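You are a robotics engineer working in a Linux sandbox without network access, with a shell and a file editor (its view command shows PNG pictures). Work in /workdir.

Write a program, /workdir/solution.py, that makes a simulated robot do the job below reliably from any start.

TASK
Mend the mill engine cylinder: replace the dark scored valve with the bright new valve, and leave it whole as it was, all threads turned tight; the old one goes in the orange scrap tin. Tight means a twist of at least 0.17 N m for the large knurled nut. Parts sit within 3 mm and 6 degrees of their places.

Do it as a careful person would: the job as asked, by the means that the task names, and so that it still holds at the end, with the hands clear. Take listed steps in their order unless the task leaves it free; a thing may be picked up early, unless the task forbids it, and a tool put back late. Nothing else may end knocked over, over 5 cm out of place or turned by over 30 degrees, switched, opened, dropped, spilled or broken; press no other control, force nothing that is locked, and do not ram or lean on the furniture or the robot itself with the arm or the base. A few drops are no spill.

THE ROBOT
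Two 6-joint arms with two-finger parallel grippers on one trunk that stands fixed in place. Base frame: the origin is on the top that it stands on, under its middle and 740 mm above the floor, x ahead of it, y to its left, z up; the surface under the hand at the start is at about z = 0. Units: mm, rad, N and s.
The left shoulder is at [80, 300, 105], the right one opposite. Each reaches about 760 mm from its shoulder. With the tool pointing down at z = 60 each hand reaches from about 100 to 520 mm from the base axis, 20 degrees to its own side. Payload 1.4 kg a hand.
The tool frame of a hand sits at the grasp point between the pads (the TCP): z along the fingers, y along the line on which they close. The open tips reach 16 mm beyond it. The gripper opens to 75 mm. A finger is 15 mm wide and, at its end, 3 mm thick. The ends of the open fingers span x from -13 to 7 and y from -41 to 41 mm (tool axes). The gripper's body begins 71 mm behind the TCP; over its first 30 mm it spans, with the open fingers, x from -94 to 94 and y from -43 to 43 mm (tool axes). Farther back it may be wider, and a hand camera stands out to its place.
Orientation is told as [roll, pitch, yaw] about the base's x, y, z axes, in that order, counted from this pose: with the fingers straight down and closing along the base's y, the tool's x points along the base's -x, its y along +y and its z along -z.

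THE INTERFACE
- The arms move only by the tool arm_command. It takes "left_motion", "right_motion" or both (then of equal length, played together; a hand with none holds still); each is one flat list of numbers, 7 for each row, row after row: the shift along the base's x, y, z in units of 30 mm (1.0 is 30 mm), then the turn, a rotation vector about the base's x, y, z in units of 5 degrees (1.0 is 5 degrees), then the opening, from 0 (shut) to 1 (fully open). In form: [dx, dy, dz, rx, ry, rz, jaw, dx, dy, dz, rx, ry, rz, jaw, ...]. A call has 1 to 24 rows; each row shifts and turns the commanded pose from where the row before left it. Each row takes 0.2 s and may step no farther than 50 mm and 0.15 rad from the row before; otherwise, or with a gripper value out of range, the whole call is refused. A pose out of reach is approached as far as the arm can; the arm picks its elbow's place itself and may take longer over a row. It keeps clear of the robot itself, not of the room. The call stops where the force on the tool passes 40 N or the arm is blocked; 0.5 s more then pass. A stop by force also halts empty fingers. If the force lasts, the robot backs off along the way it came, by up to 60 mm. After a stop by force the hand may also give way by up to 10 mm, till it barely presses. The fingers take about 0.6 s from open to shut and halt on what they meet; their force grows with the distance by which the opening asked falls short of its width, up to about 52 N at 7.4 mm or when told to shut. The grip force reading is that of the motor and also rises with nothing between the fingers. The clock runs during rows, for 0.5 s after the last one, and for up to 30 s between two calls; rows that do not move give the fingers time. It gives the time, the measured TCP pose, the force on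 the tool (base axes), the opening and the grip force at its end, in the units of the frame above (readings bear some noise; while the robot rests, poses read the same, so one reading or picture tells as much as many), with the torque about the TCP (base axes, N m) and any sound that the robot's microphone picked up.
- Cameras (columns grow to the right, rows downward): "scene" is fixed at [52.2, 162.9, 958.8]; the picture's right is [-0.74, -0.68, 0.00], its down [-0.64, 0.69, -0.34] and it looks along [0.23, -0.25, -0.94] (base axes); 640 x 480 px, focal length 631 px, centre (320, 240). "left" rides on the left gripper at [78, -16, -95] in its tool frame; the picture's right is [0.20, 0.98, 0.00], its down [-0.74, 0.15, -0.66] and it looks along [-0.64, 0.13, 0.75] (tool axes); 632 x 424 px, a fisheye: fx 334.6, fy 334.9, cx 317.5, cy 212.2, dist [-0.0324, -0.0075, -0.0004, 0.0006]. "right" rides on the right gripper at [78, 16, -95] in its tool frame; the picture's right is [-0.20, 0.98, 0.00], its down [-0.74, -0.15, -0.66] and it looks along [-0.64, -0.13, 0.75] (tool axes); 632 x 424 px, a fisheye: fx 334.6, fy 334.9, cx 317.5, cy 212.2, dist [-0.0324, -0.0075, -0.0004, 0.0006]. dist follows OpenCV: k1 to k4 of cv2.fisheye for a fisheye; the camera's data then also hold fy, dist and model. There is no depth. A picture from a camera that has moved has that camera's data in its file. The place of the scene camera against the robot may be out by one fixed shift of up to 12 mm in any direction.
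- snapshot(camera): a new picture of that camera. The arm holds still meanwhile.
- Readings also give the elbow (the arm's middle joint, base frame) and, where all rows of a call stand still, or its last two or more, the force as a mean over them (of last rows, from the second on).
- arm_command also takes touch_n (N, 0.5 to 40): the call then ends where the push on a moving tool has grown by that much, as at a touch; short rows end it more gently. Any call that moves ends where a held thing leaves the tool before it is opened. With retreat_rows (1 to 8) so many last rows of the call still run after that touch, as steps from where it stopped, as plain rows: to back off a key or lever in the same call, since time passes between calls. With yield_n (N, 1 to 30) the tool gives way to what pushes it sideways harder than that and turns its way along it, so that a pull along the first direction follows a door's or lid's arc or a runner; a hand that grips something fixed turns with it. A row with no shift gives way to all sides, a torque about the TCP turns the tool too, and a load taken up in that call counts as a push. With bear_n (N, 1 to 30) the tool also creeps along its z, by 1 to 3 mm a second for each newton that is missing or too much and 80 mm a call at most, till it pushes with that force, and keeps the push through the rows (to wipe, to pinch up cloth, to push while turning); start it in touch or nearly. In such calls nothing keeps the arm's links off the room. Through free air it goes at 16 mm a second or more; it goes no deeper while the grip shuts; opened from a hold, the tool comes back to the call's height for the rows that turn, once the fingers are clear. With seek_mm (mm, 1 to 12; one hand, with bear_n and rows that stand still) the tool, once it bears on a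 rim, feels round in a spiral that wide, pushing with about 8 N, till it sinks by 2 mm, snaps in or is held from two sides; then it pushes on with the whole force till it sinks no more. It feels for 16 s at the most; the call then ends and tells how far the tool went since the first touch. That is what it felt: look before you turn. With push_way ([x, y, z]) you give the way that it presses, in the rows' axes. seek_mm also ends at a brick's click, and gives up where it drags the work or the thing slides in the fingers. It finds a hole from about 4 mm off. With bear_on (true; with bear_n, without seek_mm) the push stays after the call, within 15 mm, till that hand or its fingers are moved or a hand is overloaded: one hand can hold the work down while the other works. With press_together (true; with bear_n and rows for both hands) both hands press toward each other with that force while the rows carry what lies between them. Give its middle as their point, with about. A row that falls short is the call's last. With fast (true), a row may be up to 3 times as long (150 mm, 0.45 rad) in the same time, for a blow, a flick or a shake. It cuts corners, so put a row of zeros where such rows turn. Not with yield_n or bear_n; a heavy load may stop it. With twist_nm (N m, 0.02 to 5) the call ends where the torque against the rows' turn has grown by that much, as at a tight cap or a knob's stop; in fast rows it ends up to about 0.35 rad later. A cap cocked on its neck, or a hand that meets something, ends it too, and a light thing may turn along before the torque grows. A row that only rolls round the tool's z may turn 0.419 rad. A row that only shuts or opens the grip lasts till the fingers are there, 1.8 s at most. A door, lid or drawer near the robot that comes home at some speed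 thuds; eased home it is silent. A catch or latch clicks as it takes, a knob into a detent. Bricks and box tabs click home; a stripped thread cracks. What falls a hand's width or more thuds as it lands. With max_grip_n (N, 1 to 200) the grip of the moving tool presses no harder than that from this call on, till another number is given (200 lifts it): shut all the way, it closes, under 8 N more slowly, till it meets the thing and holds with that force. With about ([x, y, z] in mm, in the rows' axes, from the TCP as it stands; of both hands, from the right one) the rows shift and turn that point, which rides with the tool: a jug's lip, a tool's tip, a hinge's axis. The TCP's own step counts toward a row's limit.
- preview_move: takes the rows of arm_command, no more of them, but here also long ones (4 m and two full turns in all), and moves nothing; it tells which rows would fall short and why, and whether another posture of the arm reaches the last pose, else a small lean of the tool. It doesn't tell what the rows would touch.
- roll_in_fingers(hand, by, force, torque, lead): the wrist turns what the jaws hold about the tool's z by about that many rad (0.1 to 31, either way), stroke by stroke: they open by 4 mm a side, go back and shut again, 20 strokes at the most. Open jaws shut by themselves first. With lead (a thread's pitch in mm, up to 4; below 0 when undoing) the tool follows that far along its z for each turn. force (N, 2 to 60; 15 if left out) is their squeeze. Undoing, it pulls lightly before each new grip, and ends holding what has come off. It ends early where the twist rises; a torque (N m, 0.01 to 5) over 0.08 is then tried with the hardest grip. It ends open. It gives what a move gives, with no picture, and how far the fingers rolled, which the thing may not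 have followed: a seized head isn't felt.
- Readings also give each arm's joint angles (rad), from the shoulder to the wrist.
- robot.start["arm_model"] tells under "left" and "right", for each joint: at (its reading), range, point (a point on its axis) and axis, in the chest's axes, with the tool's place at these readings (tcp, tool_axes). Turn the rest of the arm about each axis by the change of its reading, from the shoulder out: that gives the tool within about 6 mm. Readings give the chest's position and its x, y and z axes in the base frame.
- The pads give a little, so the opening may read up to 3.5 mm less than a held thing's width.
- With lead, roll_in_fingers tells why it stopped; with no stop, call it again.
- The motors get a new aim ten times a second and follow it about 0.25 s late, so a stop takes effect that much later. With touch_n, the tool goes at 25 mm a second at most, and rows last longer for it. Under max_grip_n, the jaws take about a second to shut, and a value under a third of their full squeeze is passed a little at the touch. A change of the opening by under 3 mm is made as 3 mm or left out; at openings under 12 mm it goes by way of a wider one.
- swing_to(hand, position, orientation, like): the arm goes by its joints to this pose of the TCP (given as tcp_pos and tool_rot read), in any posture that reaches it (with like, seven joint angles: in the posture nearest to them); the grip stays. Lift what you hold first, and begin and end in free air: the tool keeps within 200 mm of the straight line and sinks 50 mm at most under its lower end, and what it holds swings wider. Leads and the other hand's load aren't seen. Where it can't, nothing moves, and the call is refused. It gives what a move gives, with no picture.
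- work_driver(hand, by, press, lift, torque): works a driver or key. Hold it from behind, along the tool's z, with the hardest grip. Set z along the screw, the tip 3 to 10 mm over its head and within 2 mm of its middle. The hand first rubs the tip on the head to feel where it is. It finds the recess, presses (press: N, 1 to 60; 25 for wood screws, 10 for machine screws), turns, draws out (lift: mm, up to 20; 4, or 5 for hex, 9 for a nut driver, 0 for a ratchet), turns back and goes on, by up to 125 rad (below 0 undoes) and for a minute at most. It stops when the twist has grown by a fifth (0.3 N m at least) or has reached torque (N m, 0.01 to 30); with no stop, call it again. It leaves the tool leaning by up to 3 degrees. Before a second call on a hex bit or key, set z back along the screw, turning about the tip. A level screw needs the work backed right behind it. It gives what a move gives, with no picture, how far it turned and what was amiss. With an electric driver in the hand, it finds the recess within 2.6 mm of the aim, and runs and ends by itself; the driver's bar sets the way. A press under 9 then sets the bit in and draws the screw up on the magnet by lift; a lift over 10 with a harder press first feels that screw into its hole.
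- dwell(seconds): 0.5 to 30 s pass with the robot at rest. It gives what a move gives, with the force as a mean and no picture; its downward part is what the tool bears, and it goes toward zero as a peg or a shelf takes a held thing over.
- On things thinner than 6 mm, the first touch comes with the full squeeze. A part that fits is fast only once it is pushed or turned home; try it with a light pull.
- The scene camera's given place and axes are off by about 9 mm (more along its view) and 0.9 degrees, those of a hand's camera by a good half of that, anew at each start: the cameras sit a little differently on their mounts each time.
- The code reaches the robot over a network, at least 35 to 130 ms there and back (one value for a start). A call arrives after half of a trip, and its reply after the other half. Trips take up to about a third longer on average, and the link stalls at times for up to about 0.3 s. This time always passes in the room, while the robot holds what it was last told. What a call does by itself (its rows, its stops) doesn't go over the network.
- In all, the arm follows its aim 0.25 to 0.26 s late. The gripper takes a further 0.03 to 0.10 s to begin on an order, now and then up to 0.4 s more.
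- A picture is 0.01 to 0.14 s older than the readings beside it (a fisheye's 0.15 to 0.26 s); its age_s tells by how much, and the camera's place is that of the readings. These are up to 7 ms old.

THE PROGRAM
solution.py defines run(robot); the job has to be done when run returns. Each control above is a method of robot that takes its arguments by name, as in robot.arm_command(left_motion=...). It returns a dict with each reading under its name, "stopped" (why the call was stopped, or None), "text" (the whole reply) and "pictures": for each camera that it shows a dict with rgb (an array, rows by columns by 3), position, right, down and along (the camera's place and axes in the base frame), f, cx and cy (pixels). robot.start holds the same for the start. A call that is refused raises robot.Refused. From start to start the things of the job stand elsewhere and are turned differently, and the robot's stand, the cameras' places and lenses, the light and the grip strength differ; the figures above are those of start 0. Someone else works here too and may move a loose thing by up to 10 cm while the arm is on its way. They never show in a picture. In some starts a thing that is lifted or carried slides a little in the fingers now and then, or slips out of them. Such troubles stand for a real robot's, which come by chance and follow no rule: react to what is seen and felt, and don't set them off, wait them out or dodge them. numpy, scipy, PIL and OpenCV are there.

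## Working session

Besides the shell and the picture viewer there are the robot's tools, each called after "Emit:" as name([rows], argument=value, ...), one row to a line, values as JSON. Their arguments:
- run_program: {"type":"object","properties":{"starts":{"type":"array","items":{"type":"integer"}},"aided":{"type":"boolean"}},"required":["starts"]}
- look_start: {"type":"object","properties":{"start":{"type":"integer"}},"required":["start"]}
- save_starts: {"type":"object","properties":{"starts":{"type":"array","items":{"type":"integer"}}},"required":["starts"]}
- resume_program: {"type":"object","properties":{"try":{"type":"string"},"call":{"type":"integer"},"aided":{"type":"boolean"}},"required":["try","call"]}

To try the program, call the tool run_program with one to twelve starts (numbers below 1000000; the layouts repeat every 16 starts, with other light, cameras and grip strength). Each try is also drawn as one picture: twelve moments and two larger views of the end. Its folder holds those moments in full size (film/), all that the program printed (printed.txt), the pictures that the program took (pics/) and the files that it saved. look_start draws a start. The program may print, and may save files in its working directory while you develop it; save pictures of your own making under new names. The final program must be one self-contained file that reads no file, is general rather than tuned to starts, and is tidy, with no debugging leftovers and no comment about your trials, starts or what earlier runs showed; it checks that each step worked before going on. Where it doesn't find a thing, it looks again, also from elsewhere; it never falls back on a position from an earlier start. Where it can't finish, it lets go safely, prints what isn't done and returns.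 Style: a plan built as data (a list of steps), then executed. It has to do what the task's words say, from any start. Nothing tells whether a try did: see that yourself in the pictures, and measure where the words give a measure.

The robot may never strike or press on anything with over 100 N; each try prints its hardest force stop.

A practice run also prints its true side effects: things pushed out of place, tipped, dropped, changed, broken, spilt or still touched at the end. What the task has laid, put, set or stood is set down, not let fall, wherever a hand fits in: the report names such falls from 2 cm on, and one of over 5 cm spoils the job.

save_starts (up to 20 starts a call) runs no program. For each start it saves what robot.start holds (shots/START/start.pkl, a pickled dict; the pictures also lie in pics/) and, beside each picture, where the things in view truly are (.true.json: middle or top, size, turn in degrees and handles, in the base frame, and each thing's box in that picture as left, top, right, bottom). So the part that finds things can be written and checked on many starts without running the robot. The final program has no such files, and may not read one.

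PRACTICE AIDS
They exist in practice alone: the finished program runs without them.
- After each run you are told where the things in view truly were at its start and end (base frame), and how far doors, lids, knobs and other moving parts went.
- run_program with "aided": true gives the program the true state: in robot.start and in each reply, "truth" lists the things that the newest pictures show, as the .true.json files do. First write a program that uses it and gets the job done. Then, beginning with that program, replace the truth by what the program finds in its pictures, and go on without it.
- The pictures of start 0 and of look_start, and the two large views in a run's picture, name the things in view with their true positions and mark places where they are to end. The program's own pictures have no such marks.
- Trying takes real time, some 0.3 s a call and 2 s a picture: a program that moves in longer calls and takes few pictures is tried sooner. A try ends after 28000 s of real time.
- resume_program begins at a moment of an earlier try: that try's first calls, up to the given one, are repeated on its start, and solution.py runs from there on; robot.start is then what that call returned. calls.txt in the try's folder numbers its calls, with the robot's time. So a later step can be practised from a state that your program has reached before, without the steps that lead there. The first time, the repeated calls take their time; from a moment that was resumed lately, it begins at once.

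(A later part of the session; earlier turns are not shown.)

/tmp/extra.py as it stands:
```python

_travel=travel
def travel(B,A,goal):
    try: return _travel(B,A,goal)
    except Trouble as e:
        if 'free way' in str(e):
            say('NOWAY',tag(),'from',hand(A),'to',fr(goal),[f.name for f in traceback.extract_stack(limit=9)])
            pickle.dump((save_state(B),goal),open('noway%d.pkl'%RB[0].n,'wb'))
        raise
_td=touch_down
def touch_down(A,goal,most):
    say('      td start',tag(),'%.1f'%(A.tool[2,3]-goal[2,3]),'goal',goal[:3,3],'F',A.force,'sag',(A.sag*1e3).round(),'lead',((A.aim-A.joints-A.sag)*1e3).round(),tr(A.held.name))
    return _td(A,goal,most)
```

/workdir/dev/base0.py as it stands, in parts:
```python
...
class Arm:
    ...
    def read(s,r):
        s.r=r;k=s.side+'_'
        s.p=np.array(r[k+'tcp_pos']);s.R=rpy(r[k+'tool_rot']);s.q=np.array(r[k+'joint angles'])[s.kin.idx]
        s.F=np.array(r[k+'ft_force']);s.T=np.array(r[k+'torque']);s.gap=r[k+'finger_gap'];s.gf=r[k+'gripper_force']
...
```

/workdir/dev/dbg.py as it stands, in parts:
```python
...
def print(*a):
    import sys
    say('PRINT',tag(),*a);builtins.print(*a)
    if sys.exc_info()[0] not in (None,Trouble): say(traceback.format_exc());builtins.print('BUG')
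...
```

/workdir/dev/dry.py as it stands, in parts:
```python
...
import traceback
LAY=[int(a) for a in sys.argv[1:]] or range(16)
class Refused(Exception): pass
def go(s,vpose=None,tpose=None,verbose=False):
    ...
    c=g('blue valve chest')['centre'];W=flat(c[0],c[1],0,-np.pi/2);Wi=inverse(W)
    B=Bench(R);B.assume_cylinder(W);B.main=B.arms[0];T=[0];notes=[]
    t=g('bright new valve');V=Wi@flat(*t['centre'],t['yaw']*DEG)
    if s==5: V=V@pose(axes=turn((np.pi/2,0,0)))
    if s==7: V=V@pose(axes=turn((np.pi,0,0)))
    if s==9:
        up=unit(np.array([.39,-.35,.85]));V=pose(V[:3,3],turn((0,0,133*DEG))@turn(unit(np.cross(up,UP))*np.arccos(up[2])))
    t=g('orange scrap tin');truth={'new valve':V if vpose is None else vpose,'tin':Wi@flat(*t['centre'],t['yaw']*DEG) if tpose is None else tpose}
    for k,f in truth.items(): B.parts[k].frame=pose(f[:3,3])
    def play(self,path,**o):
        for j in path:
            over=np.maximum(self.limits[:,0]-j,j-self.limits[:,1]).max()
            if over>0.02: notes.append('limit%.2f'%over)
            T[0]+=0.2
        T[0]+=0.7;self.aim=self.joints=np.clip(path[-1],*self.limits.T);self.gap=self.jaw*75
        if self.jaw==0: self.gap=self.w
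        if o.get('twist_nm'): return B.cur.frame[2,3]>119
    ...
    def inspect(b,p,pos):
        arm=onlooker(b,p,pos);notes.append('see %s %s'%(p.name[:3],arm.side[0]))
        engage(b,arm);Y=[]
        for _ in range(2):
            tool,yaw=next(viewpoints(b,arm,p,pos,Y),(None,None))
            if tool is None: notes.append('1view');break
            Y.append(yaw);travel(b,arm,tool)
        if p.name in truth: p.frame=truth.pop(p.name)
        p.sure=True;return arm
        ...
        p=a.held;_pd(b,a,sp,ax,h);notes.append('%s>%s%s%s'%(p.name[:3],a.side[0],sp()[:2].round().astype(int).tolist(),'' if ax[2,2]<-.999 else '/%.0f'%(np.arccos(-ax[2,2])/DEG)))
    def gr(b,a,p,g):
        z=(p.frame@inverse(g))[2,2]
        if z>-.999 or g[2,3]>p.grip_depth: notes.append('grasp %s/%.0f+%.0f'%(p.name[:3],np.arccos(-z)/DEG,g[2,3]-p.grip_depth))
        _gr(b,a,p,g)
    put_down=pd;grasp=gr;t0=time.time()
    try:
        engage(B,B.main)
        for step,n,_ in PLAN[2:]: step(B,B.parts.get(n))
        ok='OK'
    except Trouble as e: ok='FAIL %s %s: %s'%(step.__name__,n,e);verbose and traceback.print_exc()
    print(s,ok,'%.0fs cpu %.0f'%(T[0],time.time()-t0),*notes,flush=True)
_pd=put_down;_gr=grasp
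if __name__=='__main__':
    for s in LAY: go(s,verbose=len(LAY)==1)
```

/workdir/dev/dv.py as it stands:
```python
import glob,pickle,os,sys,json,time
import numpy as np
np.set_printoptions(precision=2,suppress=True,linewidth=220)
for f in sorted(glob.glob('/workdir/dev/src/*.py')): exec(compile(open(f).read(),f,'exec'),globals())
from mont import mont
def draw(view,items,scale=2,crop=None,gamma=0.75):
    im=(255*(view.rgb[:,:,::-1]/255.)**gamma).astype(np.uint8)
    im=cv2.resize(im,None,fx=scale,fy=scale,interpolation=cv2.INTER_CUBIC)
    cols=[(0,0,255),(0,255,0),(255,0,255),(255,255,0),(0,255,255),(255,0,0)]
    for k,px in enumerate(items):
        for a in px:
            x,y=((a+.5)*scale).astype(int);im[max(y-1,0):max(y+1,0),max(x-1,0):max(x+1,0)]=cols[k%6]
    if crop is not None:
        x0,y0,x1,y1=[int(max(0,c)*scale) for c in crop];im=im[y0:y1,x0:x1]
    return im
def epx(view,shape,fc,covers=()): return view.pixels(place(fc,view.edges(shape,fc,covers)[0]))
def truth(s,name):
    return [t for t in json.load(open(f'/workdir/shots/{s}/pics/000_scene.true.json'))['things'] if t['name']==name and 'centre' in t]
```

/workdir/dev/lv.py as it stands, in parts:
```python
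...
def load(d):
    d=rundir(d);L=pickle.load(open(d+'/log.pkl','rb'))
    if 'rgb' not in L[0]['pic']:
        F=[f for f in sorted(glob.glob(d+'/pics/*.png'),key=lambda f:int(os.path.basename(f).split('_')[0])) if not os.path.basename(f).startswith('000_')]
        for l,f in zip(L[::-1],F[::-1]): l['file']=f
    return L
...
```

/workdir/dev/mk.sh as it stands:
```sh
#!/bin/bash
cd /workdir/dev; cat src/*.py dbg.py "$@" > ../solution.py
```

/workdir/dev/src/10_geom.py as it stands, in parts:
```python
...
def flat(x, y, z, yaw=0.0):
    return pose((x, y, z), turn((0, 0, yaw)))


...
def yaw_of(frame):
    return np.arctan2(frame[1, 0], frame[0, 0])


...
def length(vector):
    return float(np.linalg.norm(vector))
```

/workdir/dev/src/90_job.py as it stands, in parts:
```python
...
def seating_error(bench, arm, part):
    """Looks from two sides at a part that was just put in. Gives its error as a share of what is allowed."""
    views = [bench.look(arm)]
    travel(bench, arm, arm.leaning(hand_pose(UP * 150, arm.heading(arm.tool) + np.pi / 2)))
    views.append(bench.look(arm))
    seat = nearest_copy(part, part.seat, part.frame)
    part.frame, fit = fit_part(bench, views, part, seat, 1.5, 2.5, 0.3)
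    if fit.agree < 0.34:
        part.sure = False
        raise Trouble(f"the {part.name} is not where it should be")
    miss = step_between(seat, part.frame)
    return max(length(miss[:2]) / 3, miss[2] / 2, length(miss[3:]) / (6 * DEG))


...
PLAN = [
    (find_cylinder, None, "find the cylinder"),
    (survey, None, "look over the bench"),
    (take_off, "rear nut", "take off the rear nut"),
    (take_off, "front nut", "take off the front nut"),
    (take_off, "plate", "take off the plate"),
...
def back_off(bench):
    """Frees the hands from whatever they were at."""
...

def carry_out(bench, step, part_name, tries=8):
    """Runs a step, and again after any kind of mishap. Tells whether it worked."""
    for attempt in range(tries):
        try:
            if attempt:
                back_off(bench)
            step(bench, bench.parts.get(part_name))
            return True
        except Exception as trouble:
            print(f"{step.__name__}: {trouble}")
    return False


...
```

```bash
cd /workdir/dev; python - <<'E'
p='src/90_job.py';s=open(p).read()
for a,b in (("miss[2] / 2, length","miss[2] / 2.7, length"),("part_name, tries=8)","part_name, tries=12)")):
    assert a in s; s=s.replace(a,b)
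open(p,'w').write(s)
E
nproc; (for g in "0 1 2 3" "4 5 6 7" "8 9 10 11" "12 13 14 15"; do OMP_NUM_THREADS=1 python dry.py $g & done; wait) 2>&1 | cut -c1-260; ./mk.sh /tmp/extra.py
```

```text
2
12 OK 598s cpu 19 rea>l[-120, -40] fro>l[-120, 20] pla>l[-130, 110] che>l[-30, -130] see tin l old>l[200, 75]/20 see new l see tin l see old l
8 OK 599s cpu 19 rea>l[-120, -40] fro>l[-120, 20] pla>l[-130, 110] che>l[-30, -130] see tin l old>l[200, 75]/20 see new l see tin l see old l
4 OK 598s cpu 20 rea>l[-120, -40] fro>l[-120, 20] pla>l[-130, 110] che>l[-30, -130] see tin l old>l[164, 71]/17 see new l see tin l see old l
0 OK 653s cpu 26 rea>l[-120, -30] fro>l[-120, 30] pla>l[-130, 120] che>l[0, 120] see tin l see new r old>l[200, 75]/26 new>r[150, -40] see new l see tin l see old r
13 OK 600s cpu 18 rea>l[-120, -40] fro>l[-120, 20] pla>l[-130, 110] che>l[-30, -130] see tin l old>l[200, 75]/20 see new l grasp new/10+0 see tin l see old l
9 OK 601s cpu 19 rea>l[-120, -40] fro>l[-120, 20] pla>l[-130, 110] che>l[-30, -130] see tin l old>l[153, 67]/9 see new l grasp new/32+0 see tin l see old l
1 OK 599s cpu 21 rea>l[-120, 30] fro>l[-20, 100] pla>l[-130, 120] che>l[60, 120] see tin l old>l[200, 75]/5 see new l see tin l see old l
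5 OK 635s cpu 28 rea>l[-120, -40] fro>l[-120, 20] pla>l[-130, 110] che>l[-30, -130] see tin l old>l[200, 75]/20 see new l grasp new/30+0 new>l[-220, -20]/40 see new l see tin l see old l
14 OK 597s cpu 20 rea>l[-120, -20] fro>l[-120, 40] pla>l[10, -130] che>l[-100, 120] see tin l old>l[151, 66] see new l see tin l see old l
10 OK 597s cpu 20 rea>l[-120, -20] fro>l[-120, 40] pla>l[10, -130] che>l[-100, 120] see tin l old>l[200, 75]/10 see new l grasp new/10+0 see tin l see old l
2 OK 598s cpu 20 rea>l[-120, -40] fro>l[-120, 20] pla>l[-130, 110] che>l[-30, -130] see tin l old>l[200, 75]/20 see new l see tin l see old l
6 OK 598s cpu 20 rea>l[-120, -40] fro>l[-120, 20] pla>l[-130, 110] che>l[-30, -130] see tin l old>l[200, 75]/20 see new l see tin l see old l
15 OK 596s cpu 24 rea>l[120, -40] fro>l[-120, 30] pla>l[-110, 120] che>l[10, 120] see tin l old>l[200, 75] see new l see tin l see old l
11 OK 631s cpu 26 rea>l[-120, 10] fro>l[-120, 70] pla>l[-50, 120] che>l[60, 120] see tin l old>l[200, 75]/17 see new l grasp new/5+0 new>l[-220, 80]/5 see new l see tin l see old l
3 OK 600s cpu 18 rea>l[-120, -40] fro>l[-120, 20] pla>l[-130, 110] che>l[-10, 120] see tin l old>l[200, 75]/20 see new l grasp new/10+0 see tin l see old l
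7 OK 673s cpu 24 rea>l[-120, -40] fro>l[-120, 20] pla>l[-130, 110] che>l[-30, -130] see tin l old>l[200, 75]/20 see new l grasp new/40+0 new>l[-220, -20]/40 see new l grasp new/35+0 new>l[-220, -20]/40 see new l see tin l see old l
```

Emit:
run_program(starts=[526,523,512,513], aided=true)

```text
start 526: the program ran to its end; ended at 1004 s after 917 calls; force stops 0; side effects: none; picture: runs/039_start526/film.png
truly, at the start (base frame, mm): bright new valve middle [228.0, -97.0, 21.0], turned 62.0 degrees; blue valve chest middle [290.0, 125.0, 92.0], turned -90.0 degrees; bright chest plate middle [290.0, 125.0, 107.0], turned -90.0 degrees; large knurled nut middle [290.0, 154.0, 118.0], turned -90.0 degrees; large knurled nut middle [290.0, 96.0, 118.0], turned -90.0 degrees; orange scrap tin top [356.0, -26.0, 16.0], turned -3.0 degrees; valve repair board middle [345.0, 125.0, 6.0], turned -90.0 degrees; blue mill cylinder middle [290.0, 125.0, 68.0], turned -90.0 degrees; valve leaflet middle [610.0, 139.0, 133.0], turned -88.0 degrees; orange scrap tin middle [356.0, -26.0, 23.0], turned -3.0 degrees; yellow duster middle [329.0, 606.0, 13.0], its own corners [[216.0, 530.0, 1.0], [433.0, 536.0, 1.0], [429.0, 691.0, 1.0], [228.0, 690.0, 1.0]], 40% lying open
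truly, at the end (base frame, mm): blue valve chest middle [290.0, 126.0, 92.0], turned -90.0 degrees; bright chest plate middle [290.0, 126.0, 107.0], turned -90.0 degrees; large knurled nut middle [290.0, 97.0, 118.0], turned -115.0 degrees; dark scored valve middle [358.0, -27.0, 25.0], turned -47.0 degrees; orange scrap tin top [356.0, -26.0, 16.0], turned -3.0 degrees; blue mill cylinder middle [290.0, 126.0, 68.0], turned -90.0 degrees; valve repair board middle [345.0, 125.0, 6.0], turned -90.0 degrees
The cylinder is mended.

start 523: the program ran to its end; ended at 988 s after 834 calls; force stops 0; side effects: none; picture: runs/039_start523/film.png
truly, at the start (base frame, mm): bright new valve middle [130.0, -130.0, 21.0], turned -99.0 degrees; blue valve chest middle [190.0, 25.0, 92.0], turned -90.0 degrees; bright chest plate middle [190.0, 25.0, 107.0], turned -90.0 degrees; large knurled nut middle [190.0, 54.0, 118.0], turned -90.0 degrees; large knurled nut middle [190.0, -4.0, 118.0], turned -90.0 degrees; orange scrap tin top [265.0, -175.0, 16.0], turned -90.0 degrees; orange scrap tin middle [265.0, -175.0, 23.0], turned -90.0 degrees; valve leaflet middle [512.0, 64.0, 133.0], turned -87.0 degrees; yellow duster middle [229.0, 506.0, 13.0], its own corners [[116.0, 430.0, 1.0], [333.0, 436.0, 1.0], [329.0, 591.0, 1.0], [128.0, 590.0, 1.0]], 40% lying open; valve repair board middle [245.0, 25.0, 6.0], turned -90.0 degrees; blue mill cylinder middle [190.0, 25.0, 68.0], turned -90.0 degrees
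truly, at the end (base frame, mm): bright chest plate middle [191.0, 25.0, 107.0], turned -90.0 degrees; large knurled nut middle [190.0, 55.0, 118.0], turned -121.0 degrees; dark scored valve middle [268.0, -177.0, 25.0], turned -66.0 degrees; orange scrap tin top [265.0, -175.0, 16.0], turned -90.0 degrees; orange scrap tin middle [265.0, -175.0, 23.0], turned -90.0 degrees; yellow duster middle [229.0, 506.0, 13.0], its own corners [[116.0, 430.0, 1.0], [333.0, 436.0, 1.0], [329.0, 591.0, 1.0], [128.0, 590.0, 1.0]], 40% lying open; blue mill cylinder middle [190.0, 26.0, 68.0], turned -90.0 degrees; valve leaflet middle [512.0, 64.0, 133.0], turned -87.0 degrees
put_back: the left hand has no free way
put_back: the left hand has no free way
put_back: the left hand has no free way
put_back: the left hand has no free way
The cylinder is mended.

start 512: the program ran to its end; ended at 981 s after 838 calls; force stops 0; side effects: none; picture: runs/039_start512/film.png
truly, at the start (base frame, mm): bright new valve middle [236.0, -209.0, 21.0], turned 66.0 degrees; blue valve chest middle [240.0, 25.0, 92.0], turned -90.0 degrees; bright chest plate middle [240.0, 25.0, 107.0], turned -90.0 degrees; large knurled nut middle [240.0, 54.0, 118.0], turned -90.0 degrees; large knurled nut middle [240.0, -4.0, 118.0], turned -90.0 degrees; orange scrap tin top [315.0, -175.0, 16.0], turned -90.0 degrees; orange scrap tin middle [315.0, -175.0, 23.0], turned -90.0 degrees; yellow duster middle [279.0, 506.0, 13.0], its own corners [[166.0, 430.0, 1.0], [383.0, 436.0, 1.0], [379.0, 591.0, 1.0], [178.0, 590.0, 1.0]], 40% lying open; valve leaflet middle [565.0, 66.0, 133.0], turned -85.0 degrees; valve repair board middle [295.0, 25.0, 6.0], turned -90.0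 degrees; blue mill cylinder middle [240.0, 25.0, 68.0], turned -90.0 degrees
truly, at the end (base frame, mm): blue valve chest middle [240.0, 26.0, 92.0], turned -91.0 degrees; bright chest plate middle [240.0, 25.0, 107.0], turned -91.0 degrees; large knurled nut middle [240.0, 54.0, 118.0], turned -115.0 degrees; large knurled nut middle [240.0, -4.0, 118.0], turned -120.0 degrees; dark scored valve middle [315.0, -176.0, 25.0], turned -61.0 degrees; orange scrap tin top [315.0, -175.0, 16.0], turned -90.0 degrees; orange scrap tin middle [315.0, -175.0, 23.0], turned -90.0 degrees; yellow duster middle [279.0, 506.0, 13.0], its own corners [[166.0, 430.0, 1.0], [383.0, 436.0, 1.0], [379.0, 591.0, 1.0], [178.0, 590.0, 1.0]], 40% lying open; blue mill cylinder middle [240.0, 25.0, 68.0], turned -90.0 degrees; valve repair board middle [295.0, 25.0, 6.0], turned -90.0 degrees
The cylinder is mended.

start 513: the program ran to its end; ended at 856 s after 757 calls; force stops 0; side effects: none; picture: runs/039_start513/film.png
truly, at the start (base frame, mm): bright new valve middle [191.0, -72.0, 21.0], turned -36.0 degrees; blue valve chest middle [240.0, 125.0, 92.0], turned -90.0 degrees; bright chest plate middle [240.0, 125.0, 107.0], turned -90.0 degrees; large knurled nut middle [240.0, 154.0, 118.0], turned -90.0 degrees; large knurled nut middle [240.0, 96.0, 118.0], turned -90.0 degrees; orange scrap tin top [315.0, -75.0, 16.0], turned -90.0 degrees; valve repair board middle [295.0, 125.0, 6.0], turned -90.0 degrees; valve leaflet middle [556.0, 118.0, 133.0], turned -88.0 degrees; blue mill cylinder middle [240.0, 125.0, 68.0], turned -90.0 degrees; orange scrap tin middle [315.0, -75.0, 23.0], turned -90.0 degrees; yellow duster middle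 [279.0, 606.0, 13.0], its own corners [[166.0, 530.0, 1.0], [383.0, 536.0, 1.0], [379.0, 691.0, 1.0], [178.0, 690.0, 1.0]], 40% lying open
truly, at the end (base frame, mm): blue valve chest middle [240.0, 125.0, 92.0], turned -90.0 degrees; bright chest plate middle [240.0, 126.0, 107.0], turned -90.0 degrees; large knurled nut middle [240.0, 154.0, 118.0], turned -114.0 degrees; large knurled nut middle [240.0, 96.0, 118.0], turned -113.0 degrees; dark scored valve middle [315.0, -75.0, 25.0], turned -55.0 degrees; orange scrap tin top [315.0, -75.0, 16.0], turned -90.0 degrees; blue mill cylinder middle [240.0, 125.0, 68.0], turned -90.0 degrees; valve repair board middle [295.0, 125.0, 6.0], turned -90.0 degrees; orange scrap tin middle [315.0, -75.0, 23.0], turned -90.0 degrees
The cylinder is mended.
```

```bash
cd /workdir; for s in 526 523 512 513; do echo == $s; grep -h "inspect.* tin \|watch.* tin \|seating_error.*new" runs/039_start$s/log.txt | cut -c1-170; grep -h -A1 "td start.*TRUE old" runs/039_start$s/log.txt | cut -c1-200; done; grep -h "td start" runs/039*/log.txt | awk '{print $5}' | sort -n | tr '\n' ' '; grep NOWAY runs/039_start523/log.txt | cut -c1-200
```

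```text
== 526
  inspect #272 t=331 tin [149.7  91.4  23. ] left [152.7  66.8  23. ]/87.0/0.0 TRUE tin[151,66,23]/87/0
    watch #289 t=352 tin [152.4  68.1  22.3]/87.1/0.5 TRUE tin[151,66,23]/87/0
    seating_error #346 t=418 0.50 [-0.2 -0.5 91.4]/-0.7/2.9 TRUE new[0,0,91]/179/0
  inspect #912 t=988 tin [152.4  68.1  23. ] left [152.7  67.   23. ]/86.9/0.0 TRUE tin[151,66,23]/87/0
      td start #290 t=354 6.1 goal [150.9  66.8  40.1] F [ 1.4 -0.5  0.6] sag [ 2. -8. 11. -8.  4. -3.] lead [  1. -10.  15.  -9.  -8.   4.] TRUE old[153,69,31]/44/9
    touch_down #292 t=357 0.8 l p[151.2  67.7  40.9] z[6.2 6.5] yaw44 F[ 2. -2.  4.] Tz-0.01 gap21.3/58 [152.7  69.2  27.1]/44.4/9.3 TRUE old[153,68,26]/44/9
== 523
  inspect #255 t=319 tin [208.   76.6  23. ] left [201.5  76.3  23. ]/0.2/0.0 TRUE tin[200,75,23]/0/0
    watch #277 t=350 tin [201.   75.9  23.2]/0.1/0.4 TRUE tin[200,75,23]/0/0
    seating_error #383 t=504 0.52 [ 0.1 -0.4 91.9]/-0.1/2.3 TRUE new[0,0,91]/0/0
  inspect #829 t=972 tin [201.   75.9  23. ] left [201.8  75.6  23. ]/0.1/0.0 TRUE tin[200,75,23]/0/0
      td start #279 t=353 1.4 goal [198.1  74.7  42.7] F [-1.6  2.6 -0.8] sag [  1. -13.   9.  -9.   0.   1.] lead [ -6.   6.  17. -11.  -8.  -7.] TRUE old[203,78,29]/25/17
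    touch_down #280 t=355 0.6 l p[198.7  75.4  43.3] z[15.5  7.3] yaw24 F[ 1. -0.  2.] Tz-0.01 gap21.6/52 [201.5  76.7  28.4]/24.2/17.9 TRUE old[203,78,27]/24/18
== 512
  inspect #241 t=307 tin [207.2  76.7  23. ] left [201.2  76.4  23. ]/0.1/0.0 TRUE tin[200,75,23]/0/0
    watch #277 t=368 tin [201.   75.9  22.9]/0.1/0.3 TRUE tin[200,75,23]/0/0
    seating_error #358 t=486 0.57 [-0.3 -0.4 92. ]/-179.5/3.4 TRUE new[0,0,91]/0/0
  inspect #831 t=961 tin [201.   75.9  23. ] left [201.7  76.   23. ]/-0.0/0.0 TRUE tin[200,75,23]/0/0
      td start #280 t=372 2.0 goal [195.7  73.   41.1] F [ 0.5 -2.6 -1.1] sag [ -0. -16.  23. -23.   2.   1.] lead [  3. -18.  -6.   2.  -3.   5.] TRUE old[200,74,29]/29/25
    touch_down #281 t=373 1.2 l p[196.7  71.6  42.3] z[22.1 12. ] yaw29 F[ 1. -3.  2.] Tz-0.02 gap21.7/52 [202.   74.5  30.2]/28.8/26.1 TRUE old[202,75,28]/29/26
== 513
  inspect #276 t=329 tin [199.9  79.7  23. ] left [200.5  74.8  23. ]/0.0/0.0 TRUE tin[200,75,23]/0/0
    watch #293 t=350 tin [200.7  75.7  23.7]/-0.0/1.2 TRUE tin[200,75,23]/0/0
    seating_error #347 t=410 0.49 [-1.1 -0.5 91.6]/0.3/2.9 TRUE new[-1,0,91]/0/0
  inspect #752 t=840 tin [200.7  75.7  23. ] left [200.5  74.9  23. ]/-0.2/0.0 TRUE tin[200,75,23]/0/0
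      td start #295 t=352 2.4 goal [199.   74.6  39.5] F [ 0.9 -1.5  0.1] sag [ -1. -18.  23.  -8.  -4.   0.] lead [  4. -23.  17. -20.   6.   7.] TRUE old[201,76,28]/34/7
    touch_down #297 t=355 -0.1 l p[198.   73.6  39.4] z[6.4 4.3] yaw35 F[ 1. -1.  2.] Tz0.01 gap21.4/53 [199.8  74.7  26. ]/34.7/8.1 TRUE old[200,75,26]/34/8
-1.0 -0.4 -0.2 -0.1 0.2 0.5 0.6 0.7 0.8 0.9 1.0 1.3 1.3 1.4 1.4 2.0 2.0 2.1 2.3 2.4 2.4 2.4 3.0 3.0 3.2 3.3 3.3 3.6 4.1 4.1 4.2 4.5 4.5 4.6 4.9 4.9 5.2 5.4 5.7 6.1 6.6 6.6 6.6 6.6 6.7 6.8 6.9 6.9 6.9 7.0 7.0 7.1 7.2 7.2 7.3 7.3 7.6 7.7 7.8 7.9 7.9 8.0 8.1 8.2 8.3 8.3 NOWAY #286 t=364 from l p[158.3 -56.8 136.5] z[5.  1.3] yaw106 F[-0.  0. -0.] Tz0.01 gap74.9/0 to [146.9 -14.  160.5]/95.8/171.4 ['run', 'run', 'carry_out', 'carry_out', 'put_back', 'locate', 'g', 'in
NOWAY #288 t=367 from l p[157.8 -58.2 132.8] z[4.1 0.7] yaw106 F[ 0.  1. -1.] Tz0.01 gap74.9/0 to [111.  -66.5 160.5]/145.4/172.1 ['run', 'run', 'carry_out', 'carry_out', 'put_back', 'locate', 'g', 'i
NOWAY #290 t=369 from l p[157.5 -58.5 133.2] z[3.9 0.7] yaw106 F[-0.  2. -1.] Tz-0.02 gap74.9/0 to [111.3 -66.4 160.5]/-149.1/171.4 ['run', 'run', 'carry_out', 'carry_out', 'put_back', 'locate', 'g', 
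NOWAY #292 t=371 from l p[157.  -59.2 133. ] z[3.7 0.7] yaw105 F[-0.  1.  0.] Tz-0.01 gap74.9/0 to [110.9 -66.6 160.5]/120.6/174.6 ['run', 'run', 'carry_out', 'carry_out', 'put_back', 'locate', 'g', '
```

```bash
cd /workdir/dev; for f in ../runs/039_start523/noway*.pkl; do OMP_NUM_THREADS=1 python nw.py $f 2>&1 | sed 's/np.float64//g; s/np.int64//g; s/array//g' | head -4; done; sed -n '/=== 7/,/relay/p' ../runs/039_start523/log.txt | cut -c1-200 | head -40
```

```text
[19.872319025990407, 16.139125683567386] [1.29 0.58 1.03 1.44 1.52 1.61] [ 1.4   0.5   1.06  1.43  1.54 -1.6 ] [-271.41 -138.55    0.  ]
56
(-14.147218579829659, 3, 9, 37, ([122.01, -61.67, 140.32]), 40.92716720072235, 3.8527814201703414, ((11), (24)), (197.98036973623482))
(-14.147218579829659, 4, 9, 38, ([122.01, -61.67, 140.32]), 40.92716720072235, 3.8527814201703414, ((11), (24)), (197.98036973623482))
[18.655189507838955, 18.615924487356097] [1.29 0.59 1.02 1.45 1.51 1.61] [ 1.47  0.48  1.07  1.45  1.53 -0.65] [-271.24 -138.52    0.  ]
56
(-29.915770088518897, 2, 10, 26, ([118.29, -79.86, 142.81]), 42.97631526178364, -11.915770088518896, ((11), (24)), (189.14703433831565))
(-30.063437343312863, 3, 10, 27, ([118.27, -79.86, 144.69]), 43.29621300858679, -12.063437343312861, ((11), (24)), (188.90510697940692))
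[18.920091854381567, 17.67961221784445] [1.29 0.59 1.01 1.46 1.51 1.61] [1.35 0.51 1.01 1.46 1.51 0.36] [-271.12 -138.5     0.  ]
56
(-21.82888593861847, 3, 9, 15, ([121.6 , -70.64, 156.1 ]), 42.91028592861301, -3.8288859386184697, ((11), (24)), (193.2124934662594))
(-21.82888593861847, 4, 9, 16, ([121.6 , -70.64, 156.1 ]), 42.91028592861301, -3.8288859386184697, ((11), (24)), (193.2124934662594))
[19.112360455321138, 22.280680646676174] [1.29 0.59 1.01 1.46 1.51 1.61] [ 1.5   0.45  1.12  1.47  1.53 -1.06] [-271.03 -138.48    0.  ]
56
(-29.9323615233147, 2, 9, 30, ([115.81, -80.84, 140.37]), 45.089772426601144, -11.9323615233147, ((11), (24)), (194.28968477686308))
(-30.3591583341965, 3, 9, 31, ([115.87, -80.82, 141.82]), 45.34676503770373, -12.359158334196502, ((11), (24)), (194.53171845178525))
=== 7 put_back new valve #283 t=358 real 570
      look #286 t=364 l 0.67 at [158.3 -56.8 136.5] moved [-0.2  2.9  2.4]
NOWAY #286 t=364 from l p[158.3 -56.8 136.5] z[5.  1.3] yaw106 F[-0.  0. -0.] Tz0.01 gap74.9/0 to [146.9 -14.  160.5]/95.8/171.4 ['run', 'run', 'carry_out', 'carry_out', 'put_back', 'locate', 'g', 'in
  inspect #286 t=364 RAISED the left hand has no free way
PRINT #286 t=364 put_back: the left hand has no free way
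      look #288 t=367 l 0.67 at [157.8 -58.2 132.8] moved [-0.3  0.3 -1. ]
NOWAY #288 t=367 from l p[157.8 -58.2 132.8] z[4.1 0.7] yaw106 F[ 0.  1. -1.] Tz0.01 gap74.9/0 to [111.  -66.5 160.5]/145.4/172.1 ['run', 'run', 'carry_out', 'carry_out', 'put_back', 'locate', 'g', 'i
  inspect #288 t=367 RAISED the left hand has no free way
PRINT #288 t=367 put_back: the left hand has no free way
      look #290 t=369 l 0.67 at [157.5 -58.5 133.2] moved [ 0.6 -0.  -0.5]
NOWAY #290 t=369 from l p[157.5 -58.5 133.2] z[3.9 0.7] yaw106 F[-0.  2. -1.] Tz-0.02 gap74.9/0 to [111.3 -66.4 160.5]/-149.1/171.4 ['run', 'run', 'carry_out', 'carry_out', 'put_back', 'locate', 'g', 
  inspect #290 t=369 RAISED the left hand has no free way
PRINT #290 t=369 put_back: the left hand has no free way
      look #292 t=371 l 0.67 at [157.  -59.2 133. ] moved [-0.1 -0.2  0.3]
NOWAY #292 t=371 from l p[157.  -59.2 133. ] z[3.7 0.7] yaw105 F[-0.  1.  0.] Tz-0.01 gap74.9/0 to [110.9 -66.6 160.5]/120.6/174.6 ['run', 'run', 'carry_out', 'carry_out', 'put_back', 'locate', 'g', '
  inspect #292 t=371 RAISED the left hand has no free way
PRINT #292 t=371 put_back: the left hand has no free way
    calibrate_mount #300 t=385 0.70 [-6.6 -0.6 -0.2 -0.8 -0.3 -0. ]
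      look #302 t=389 r 0.71 at [ 72.1 -25.6 165.9] moved [4.4 0.1 0.7]
      look #304 t=392 r 0.71 at [ 66.1 -24.1 163.2] moved [ 0.7 -2.1 -0.7]
      look #306 t=396 r 0.74 at [ 66.3 -20.1 164.1] moved [-0.1  2.6 -0. ]
      look #309 t=401 r 0.64 at [157.2 -60.9  80.7] moved [-0.4 -2.3 -2.3]
      look #311 t=405 r 0.74 at [158.2 -56.5  81.3] moved [1.5 0.9 0.3]
    work_out_pose #311 t=405 2 [156.5 -60.5  19.9]/170.6/0.5 0.67 sup 112
    work_out_pose #311 t=405 2 [155.7 -61.2  17.6]/11.8/117.6 0.47 sup 29
  inspect #311 t=405 new valve [157.  -59.1  20.5] right [156.5 -60.5  20.5]/-9.4/0.0 TRUE new[155,-60,21]/-9/0
      look #316 t=422 l 0.64 at [158.9 -61.4  83.1] moved [ 0.3 -0.5 -0.3]
    watch #316 t=422 new valve [155.3 -58.8  18.6]/-9.4/1.3 TRUE new[155,-60,21]/-9/0
      look #318 t=424 l 0.56 at [155.5 -57.7  51.5] moved [ 0.4 -2.3  0.7]
    watch #318 t=424 new valve [156.5 -60.2  21.5]/-9.0/1.6 TRUE new[155,-60,21]/-9/0
    line_up #320 t=425 miss [-0.5 -0.3 -0.7  0.1  0.2 -0.2]
      look #322 t=427 l 0.51 at [154.4 -55.6  31.7] moved [-1.7  3.6 -1.1]
    watch #322 t=427 new valve [155.  -59.3  20.1]/-9.3/1.3 TRUE new[155,-60,21]/-9/0
      look #332 t=434 l 0.53 at [155.3 -59.   34.2] moved [ 0.6 -0.4 -0.8]
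    watch #332 t=434 new valve [155.2 -59.3  19.9]/-9.6/1.3 TRUE new[155,-60,21]/-9/0
    line_up #332 t=434 miss [ 0.   0.9  0.2 -0.  -0.1 -0.3]
    close_on #333 t=435 l p[154.2 -59.7  33.8] z[-1.3 -5. ] yaw81 F[ 0. -0.  1.] Tz-0.02 gap23.0/52 TRUE new[153,-60,21]/-9/0
      look #335 t=437 l 0.63 at [155.4 -58.9  76.7] moved [ 1.7  0.2 -1.7] held -1.00 [-1.2  0.3 13.5] [5.2 0.5]
  grasp #335 t=437 new valve l p[155.4 -58.9  76.7] z[-1.  -4.8] yaw81 F[-1.  3. -1.] Tz0.02 gap23.0/53 TRUE new[154,-59,66]/-9/0
      look #338 t=445 l 0.98 at [-214.9   72.2   80.5] moved [5.6 3.9 2.5] held -1.00 [-1.6  0.4 13.2] [5.1 0.5]
```

View /workdir/runs/039_start523/film.png

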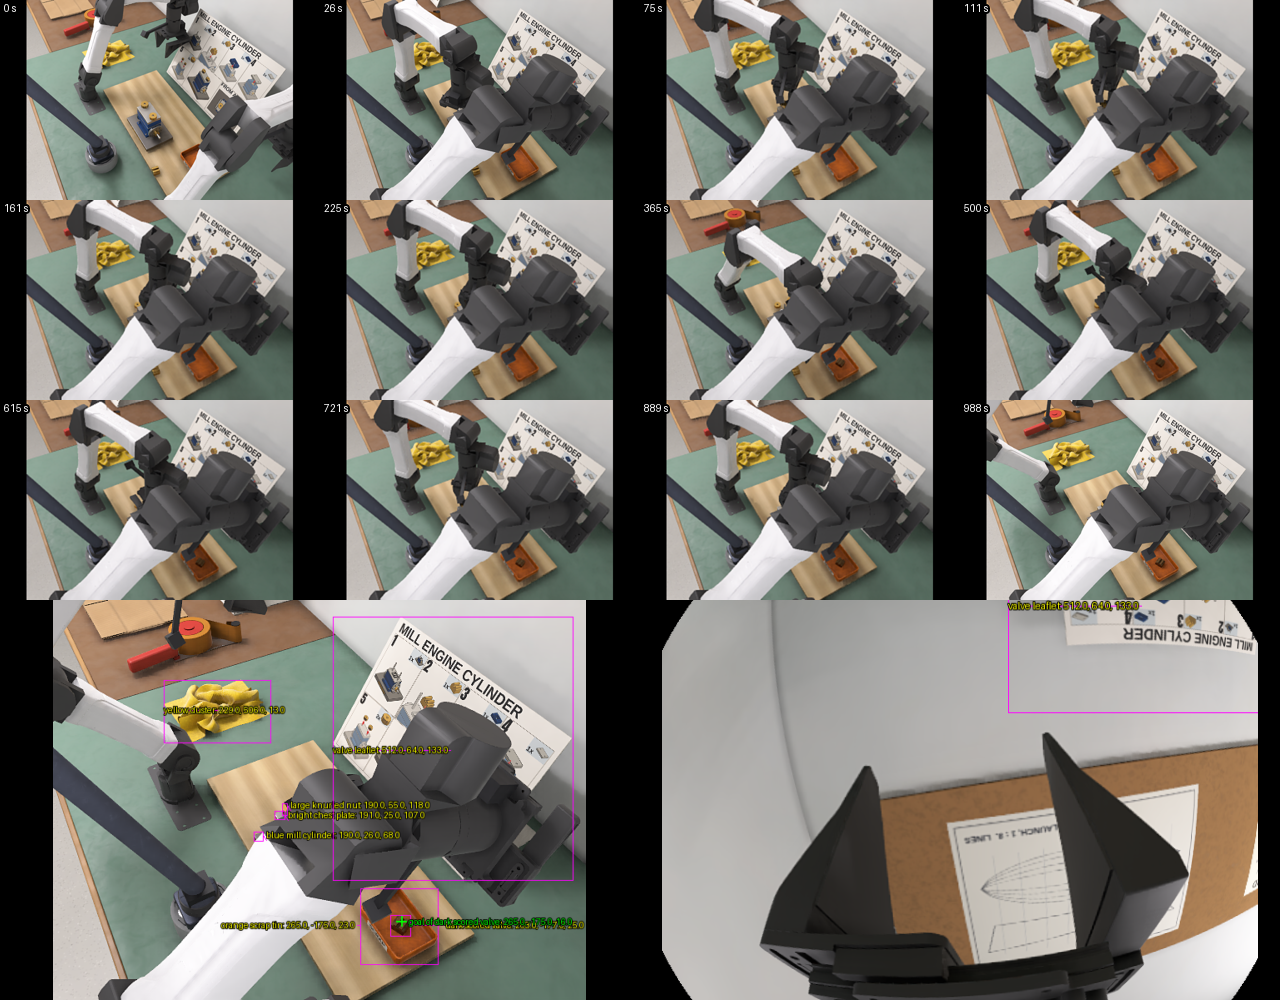

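```bash
cd /workdir/dev; python - <<'E'
s=open('dry.py').read()
s=s.replace("for step,n,_ in PLAN[2:]: step(B,B.parts.get(n))","""for step,n,_ in PLAN[2:]:
            for k in range(30):
                try:
                    if k: back_off(B)
                    step(B,B.parts.get(n));break
                except Trouble as e:
                    notes.append('!'+str(e).split()[-1])
                    if k==29: raise""")
s=s.replace("            Y.append(yaw);travel(b,arm,tool)\n","            Y.append(yaw);travel(b,arm,tool)\n")
s=s.replace("    for k,f in truth.items(): B.parts[k].frame","""    if SEED is not None:
        rng=np.random.default_rng(SEED)
        for _ in range(1000):
            a,r=rng.uniform(0,6.28),rng.uniform(30,100);k='new valve' if SEED%3 else 'tin'
            F=flat(*(truth[k][:2,3]+r*np.array([np.cos(a),np.sin(a)])),truth[k][2,3],yaw_of(truth[k])+rng.uniform(-.3,.3));p=F[:3,3]
            o=truth['tin' if k!='tin' else 'new valve'][:3,3];m=70 if k=='tin' else 20
            if length((p-o)[:2])>85 and (abs(p[0])>78+m or abs(p[1])>52+m) and abs(p[0])<270-m*.7 and -70+m*.6<p[1]<170-m*.7: break
        truth[k]=F;notes.append('MOVED %s %s'%(k,p[:2].round()))
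    for k,f in truth.items(): B.parts[k].frame""")
s=s.replace("LAY=[int(a) for a in sys.argv[1:]] or range(16)","SEED=None")
s=s[:s.index("if __name__")]+"for a in range(int(sys.argv[1]),int(sys.argv[2])):\n    SEED=a;go((11,0,11,3,10,15)[a%6] if a%12<6 else (11,11,0,0,1,5)[a%6])\n"
open('dry2.py','w').write(s)
E
(OMP_NUM_THREADS=1 timeout 560 python dry2.py 0 18 > /tmp/d1.txt 2>&1 & OMP_NUM_THREADS=1 timeout 560 python dry2.py 18 36 > /tmp/d2.txt 2>&1; wait); cat /tmp/d1.txt /tmp/d2.txt | sed -E 's/(rea|fro|pla|che)>l\[[^]]*\] //g' | cut -c1-260
```

```text
11 OK 631s cpu 10 MOVED tin [168.  38.] see tin l see new l old>l[168, 38]/9 grasp new/5+0 new>l[60, 120]/5 see new l see tin l see old l
0 OK 616s cpu 8 MOVED new valve [138. -11.] see tin l see new l old>l[200, 75]/26 see tin l see old r
11 OK 597s cpu 8 MOVED new valve [151.  -9.] see tin l see new l old>l[200, 75]/17 grasp new/10+0 see tin l see old l
3 OK 600s cpu 7 MOVED tin [168.  57.] see tin l old>l[168, 57]/13 see new l grasp new/10+0 see tin l see old l
10 OK 598s cpu 8 MOVED new valve [172. -12.] see tin l see new l old>l[200, 75]/10 see tin l see old l
15 FAIL put_back new valve: neither hand can get at the new valve 518s cpu 42 MOVED new valve [147. -20.] see tin l see new l old>l[200, 75] !valve see new l !valve see new l !valve see new l !valve see new l !valve see new l !valve see new l !valve see new l 
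11 OK 640s cpu 13 MOVED tin [176.  28.] see tin l see new l old>l[176, 28]/9 grasp new/5+0 new>l[70, 130]/5 see new l see tin l see old l
11 OK 597s cpu 8 MOVED new valve [163. -10.] see tin l see new l old>l[200, 75]/17 grasp new/15+0 see tin l see old l
0 OK 611s cpu 8 MOVED new valve [174. -50.] see tin l old>l[200, 75]/26 see new l grasp new/15+0 see tin l see old r
0 OK 658s cpu 10 MOVED tin [165.  59.] see tin l see new r old>l[165, 59]/17 new>r[140, -40] see new l see tin l see old l
1 OK 599s cpu 8 MOVED new valve [145. -55.] see tin l old>l[200, 75]/5 see new l see tin l see old l
5 OK 706s cpu 15 MOVED new valve [238. -46.] see tin l old>l[200, 75]/20 see new l see new r see new l grasp new/10+0 new>r[160, -40]/10 see new l see tin l see old l
11 OK 632s cpu 10 MOVED tin [182.  42.] see tin l see new l old>l[182, 42]/14 grasp new/5+0 new>l[70, 130]/5 see new l see tin l see old l
0 OK 645s cpu 11 MOVED new valve [211. -24.] see tin l see new l old>l[200, 75]/26 grasp new/20+0 new>l[-220, 20]/20 see new l see tin l see old r
11 OK 636s cpu 9 MOVED new valve [125. -46.] see tin l old>l[200, 75]/17 see new l new>l[-220, 80] see new l see tin l see old l
3 OK 599s cpu 7 MOVED tin [169.  -6.] see tin l old>l[169, -6]/5 see new l grasp new/10+0 see tin l see old l
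10 OK 598s cpu 8 MOVED new valve [185. -54.] see tin l old>l[200, 75]/10 see new l see tin l see old l
15 FAIL put_back new valve: neither hand can get at the new valve 477s cpu 30 MOVED new valve [101. -30.] see tin l old>l[200, 75] see new l !valve see new l !valve see new l !valve see new l !valve see new l !valve see new l !valve see new l !valve see new l 
11 OK 644s cpu 13 MOVED tin [195.  37.] see tin l see new l old>l[195, 37]/17 grasp new/5+0 new>l[-220, 80]/5 see new l see tin l see old l
11 OK 696s cpu 14 MOVED new valve [203. -41.] see tin l old>l[200, 75]/17 see new r new>r[150, -40] see new l new>l[-220, 80] see new l see tin l see old l
0 OK 616s cpu 8 MOVED new valve [176. -12.] see tin l see new l old>l[200, 75]/26 see tin l see old r
0 OK 646s cpu 10 MOVED tin [166.  93.] see tin l old>l[166, 93]/17 see new r new>r[150, -40] see new l see tin l see old l
1 OK 601s cpu 7 MOVED new valve [168. -16.] see tin l see new l old>l[200, 75]/5 see tin l see old l
5 OK 674s cpu 11 MOVED new valve [250. -43.] see tin l old>l[200, 75]/20 see new l see new r grasp new/0+2 new>r[160, -40] see new l see tin l see old l
11 OK 630s cpu 9 MOVED tin [174.  55.] see tin l old>l[174, 55]/11 see new l grasp new/5+0 new>l[60, 120]/5 see new l see tin l see old l
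0 OK 617s cpu 8 MOVED new valve [165. -22.] see tin l see new l old>l[200, 75]/26 grasp new/5+0 see tin l see old r
11 OK 596s cpu 8 MOVED new valve [109. -57.] see tin l old>l[200, 75]/17 see new l grasp new/5+0 see tin l see old l
3 OK 599s cpu 7 MOVED tin [183.  26.] see tin l old>l[183, 26]/9 see new l grasp new/10+0 see tin l see old l
10 OK 598s cpu 7 MOVED new valve [142. -40.] see tin l old>l[200, 75]/10 see new l see tin l see old l
15 FAIL put_back new valve: neither hand can get at the new valve 517s cpu 46 MOVED new valve [165. -26.] see tin l see new l old>l[200, 75] !valve see new l !valve see new l !valve see new l !valve see new l !valve see new l !valve see new l !valve see new l 
11 OK 650s cpu 14 MOVED tin [183. 108.] see tin l old>l[183, 108]/17 see new l grasp new/20+2 new>l[160, -40]/20 see new l see tin l see old l
11 OK 651s cpu 10 MOVED new valve [195. -47.] see tin l old>l[200, 75]/17 see new r grasp new/20+0 new>l[-220, 80]/20 see new l see tin l see old l
0 OK 613s cpu 9 MOVED new valve [178. -22.] see tin l see new l old>l[200, 75]/26 grasp new/5+0 see tin l see old r
0 OK 653s cpu 10 MOVED tin [153.  70.] see tin l see new r old>l[153, 70]/17 new>r[150, -40] see new l see tin l see old l
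1 OK 602s cpu 8 MOVED new valve [125.  13.] see tin l see new l old>l[200, 75]/5 see tin l see old l
5 OK 773s cpu 20 MOVED new valve [160. -40.] see tin l old>l[200, 75]/20 see new l see new l see new l see new l see new l see new r grasp new/0+2 new>r[160, -40] see new l see tin l see old l
```

```bash
cd /workdir/dev; python - <<'E'
import json,glob
for s in range(16):
    allt=[t for f in glob.glob(f'/workdir/shots/{s}/pics/*.true.json') for t in json.load(open(f))['things'] if 'centre' in t]
    g=lambda n:next((t for t in allt if t['name']==n),None)
    c=g('blue valve chest')['centre'];v=g('bright new valve')
    print(s,c[:2],[c[1]-v['centre'][1],v['centre'][0]-c[0],v['centre'][2]],v['tilt'])
E
grep FAIL /tmp/d1.txt /tmp/d2.txt | cut -c1-260
```

```text
0 [240.0, 25.0] [234.0, -4.0, 21.0] 0
1 [240.0, 125.0] [197.0, -49.0, 21.0] 0
2 [290.0, 75.0] [135.0, -56.0, 21.0] 0
3 [290.0, 75.0] [19.0, -86.0, 9.0] 0
4 [290.0, 75.0] [157.0, -103.0, 9.0] 0
5 [290.0, 75.0] [193.0, -93.0, 11.0] 90
6 [290.0, 75.0] [142.0, -51.0, 21.0] 0
7 [290.0, 75.0] [119.0, -109.0, 9.0] 180
8 [290.0, 75.0] [85.0, -98.0, 9.0] 0
9 [290.0, 75.0] [94.0, -82.0, 15.0] 31
10 [290.0, 125.0] [109.0, -47.0, 21.0] 0
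11 [190.0, 25.0] [155.0, -60.0, 21.0] 0
12 [290.0, 75.0] [146.0, -68.0, 21.0] 0
13 [290.0, 75.0] [106.0, 3.0, 21.0] 0
14 [290.0, 125.0] [222.0, -62.0, 21.0] 0
15 [240.0, 175.0] [159.0, -111.0, 9.0] 0
/tmp/d1.txt:15 FAIL put_back new valve: neither hand can get at the new valve 518s cpu 42 MOVED new valve [147. -20.] rea>l[-120, 30] fro>l[0, 100] pla>l[-110, 120] che>l[-210, -10] see tin l see new l old>l[200, 75] !valve see new l !valve see new l !valve se
/tmp/d1.txt:15 FAIL put_back new valve: neither hand can get at the new valve 477s cpu 30 MOVED new valve [101. -30.] rea>l[-120, 30] fro>l[0, 100] pla>l[-110, 120] che>l[-210, -10] see tin l old>l[200, 75] see new l !valve see new l !valve see new l !valve se
/tmp/d2.txt:15 FAIL put_back new valve: neither hand can get at the new valve 517s cpu 46 MOVED new valve [165. -26.] rea>l[-120, 30] fro>l[0, 100] pla>l[-110, 120] che>l[-210, -10] see tin l see new l old>l[200, 75] !valve see new l !valve see new l !valve se
```

```bash
cd /workdir; cat dev/src/*.py > solution.py; cp solution.py dev/old/final_040.py; cp -r dev/src dev/old/src_040; md5sum solution.py; python -c "import ast;ast.parse(open('solution.py').read())"; awk 'length>120' solution.py | wc -l; grep -n "truth\|open(\|pickle" solution.py; wc -l solution.py
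```

```text
b5794e66a372b9bd2b250c5426cec53b  solution.py
0
2068 solution.py
```

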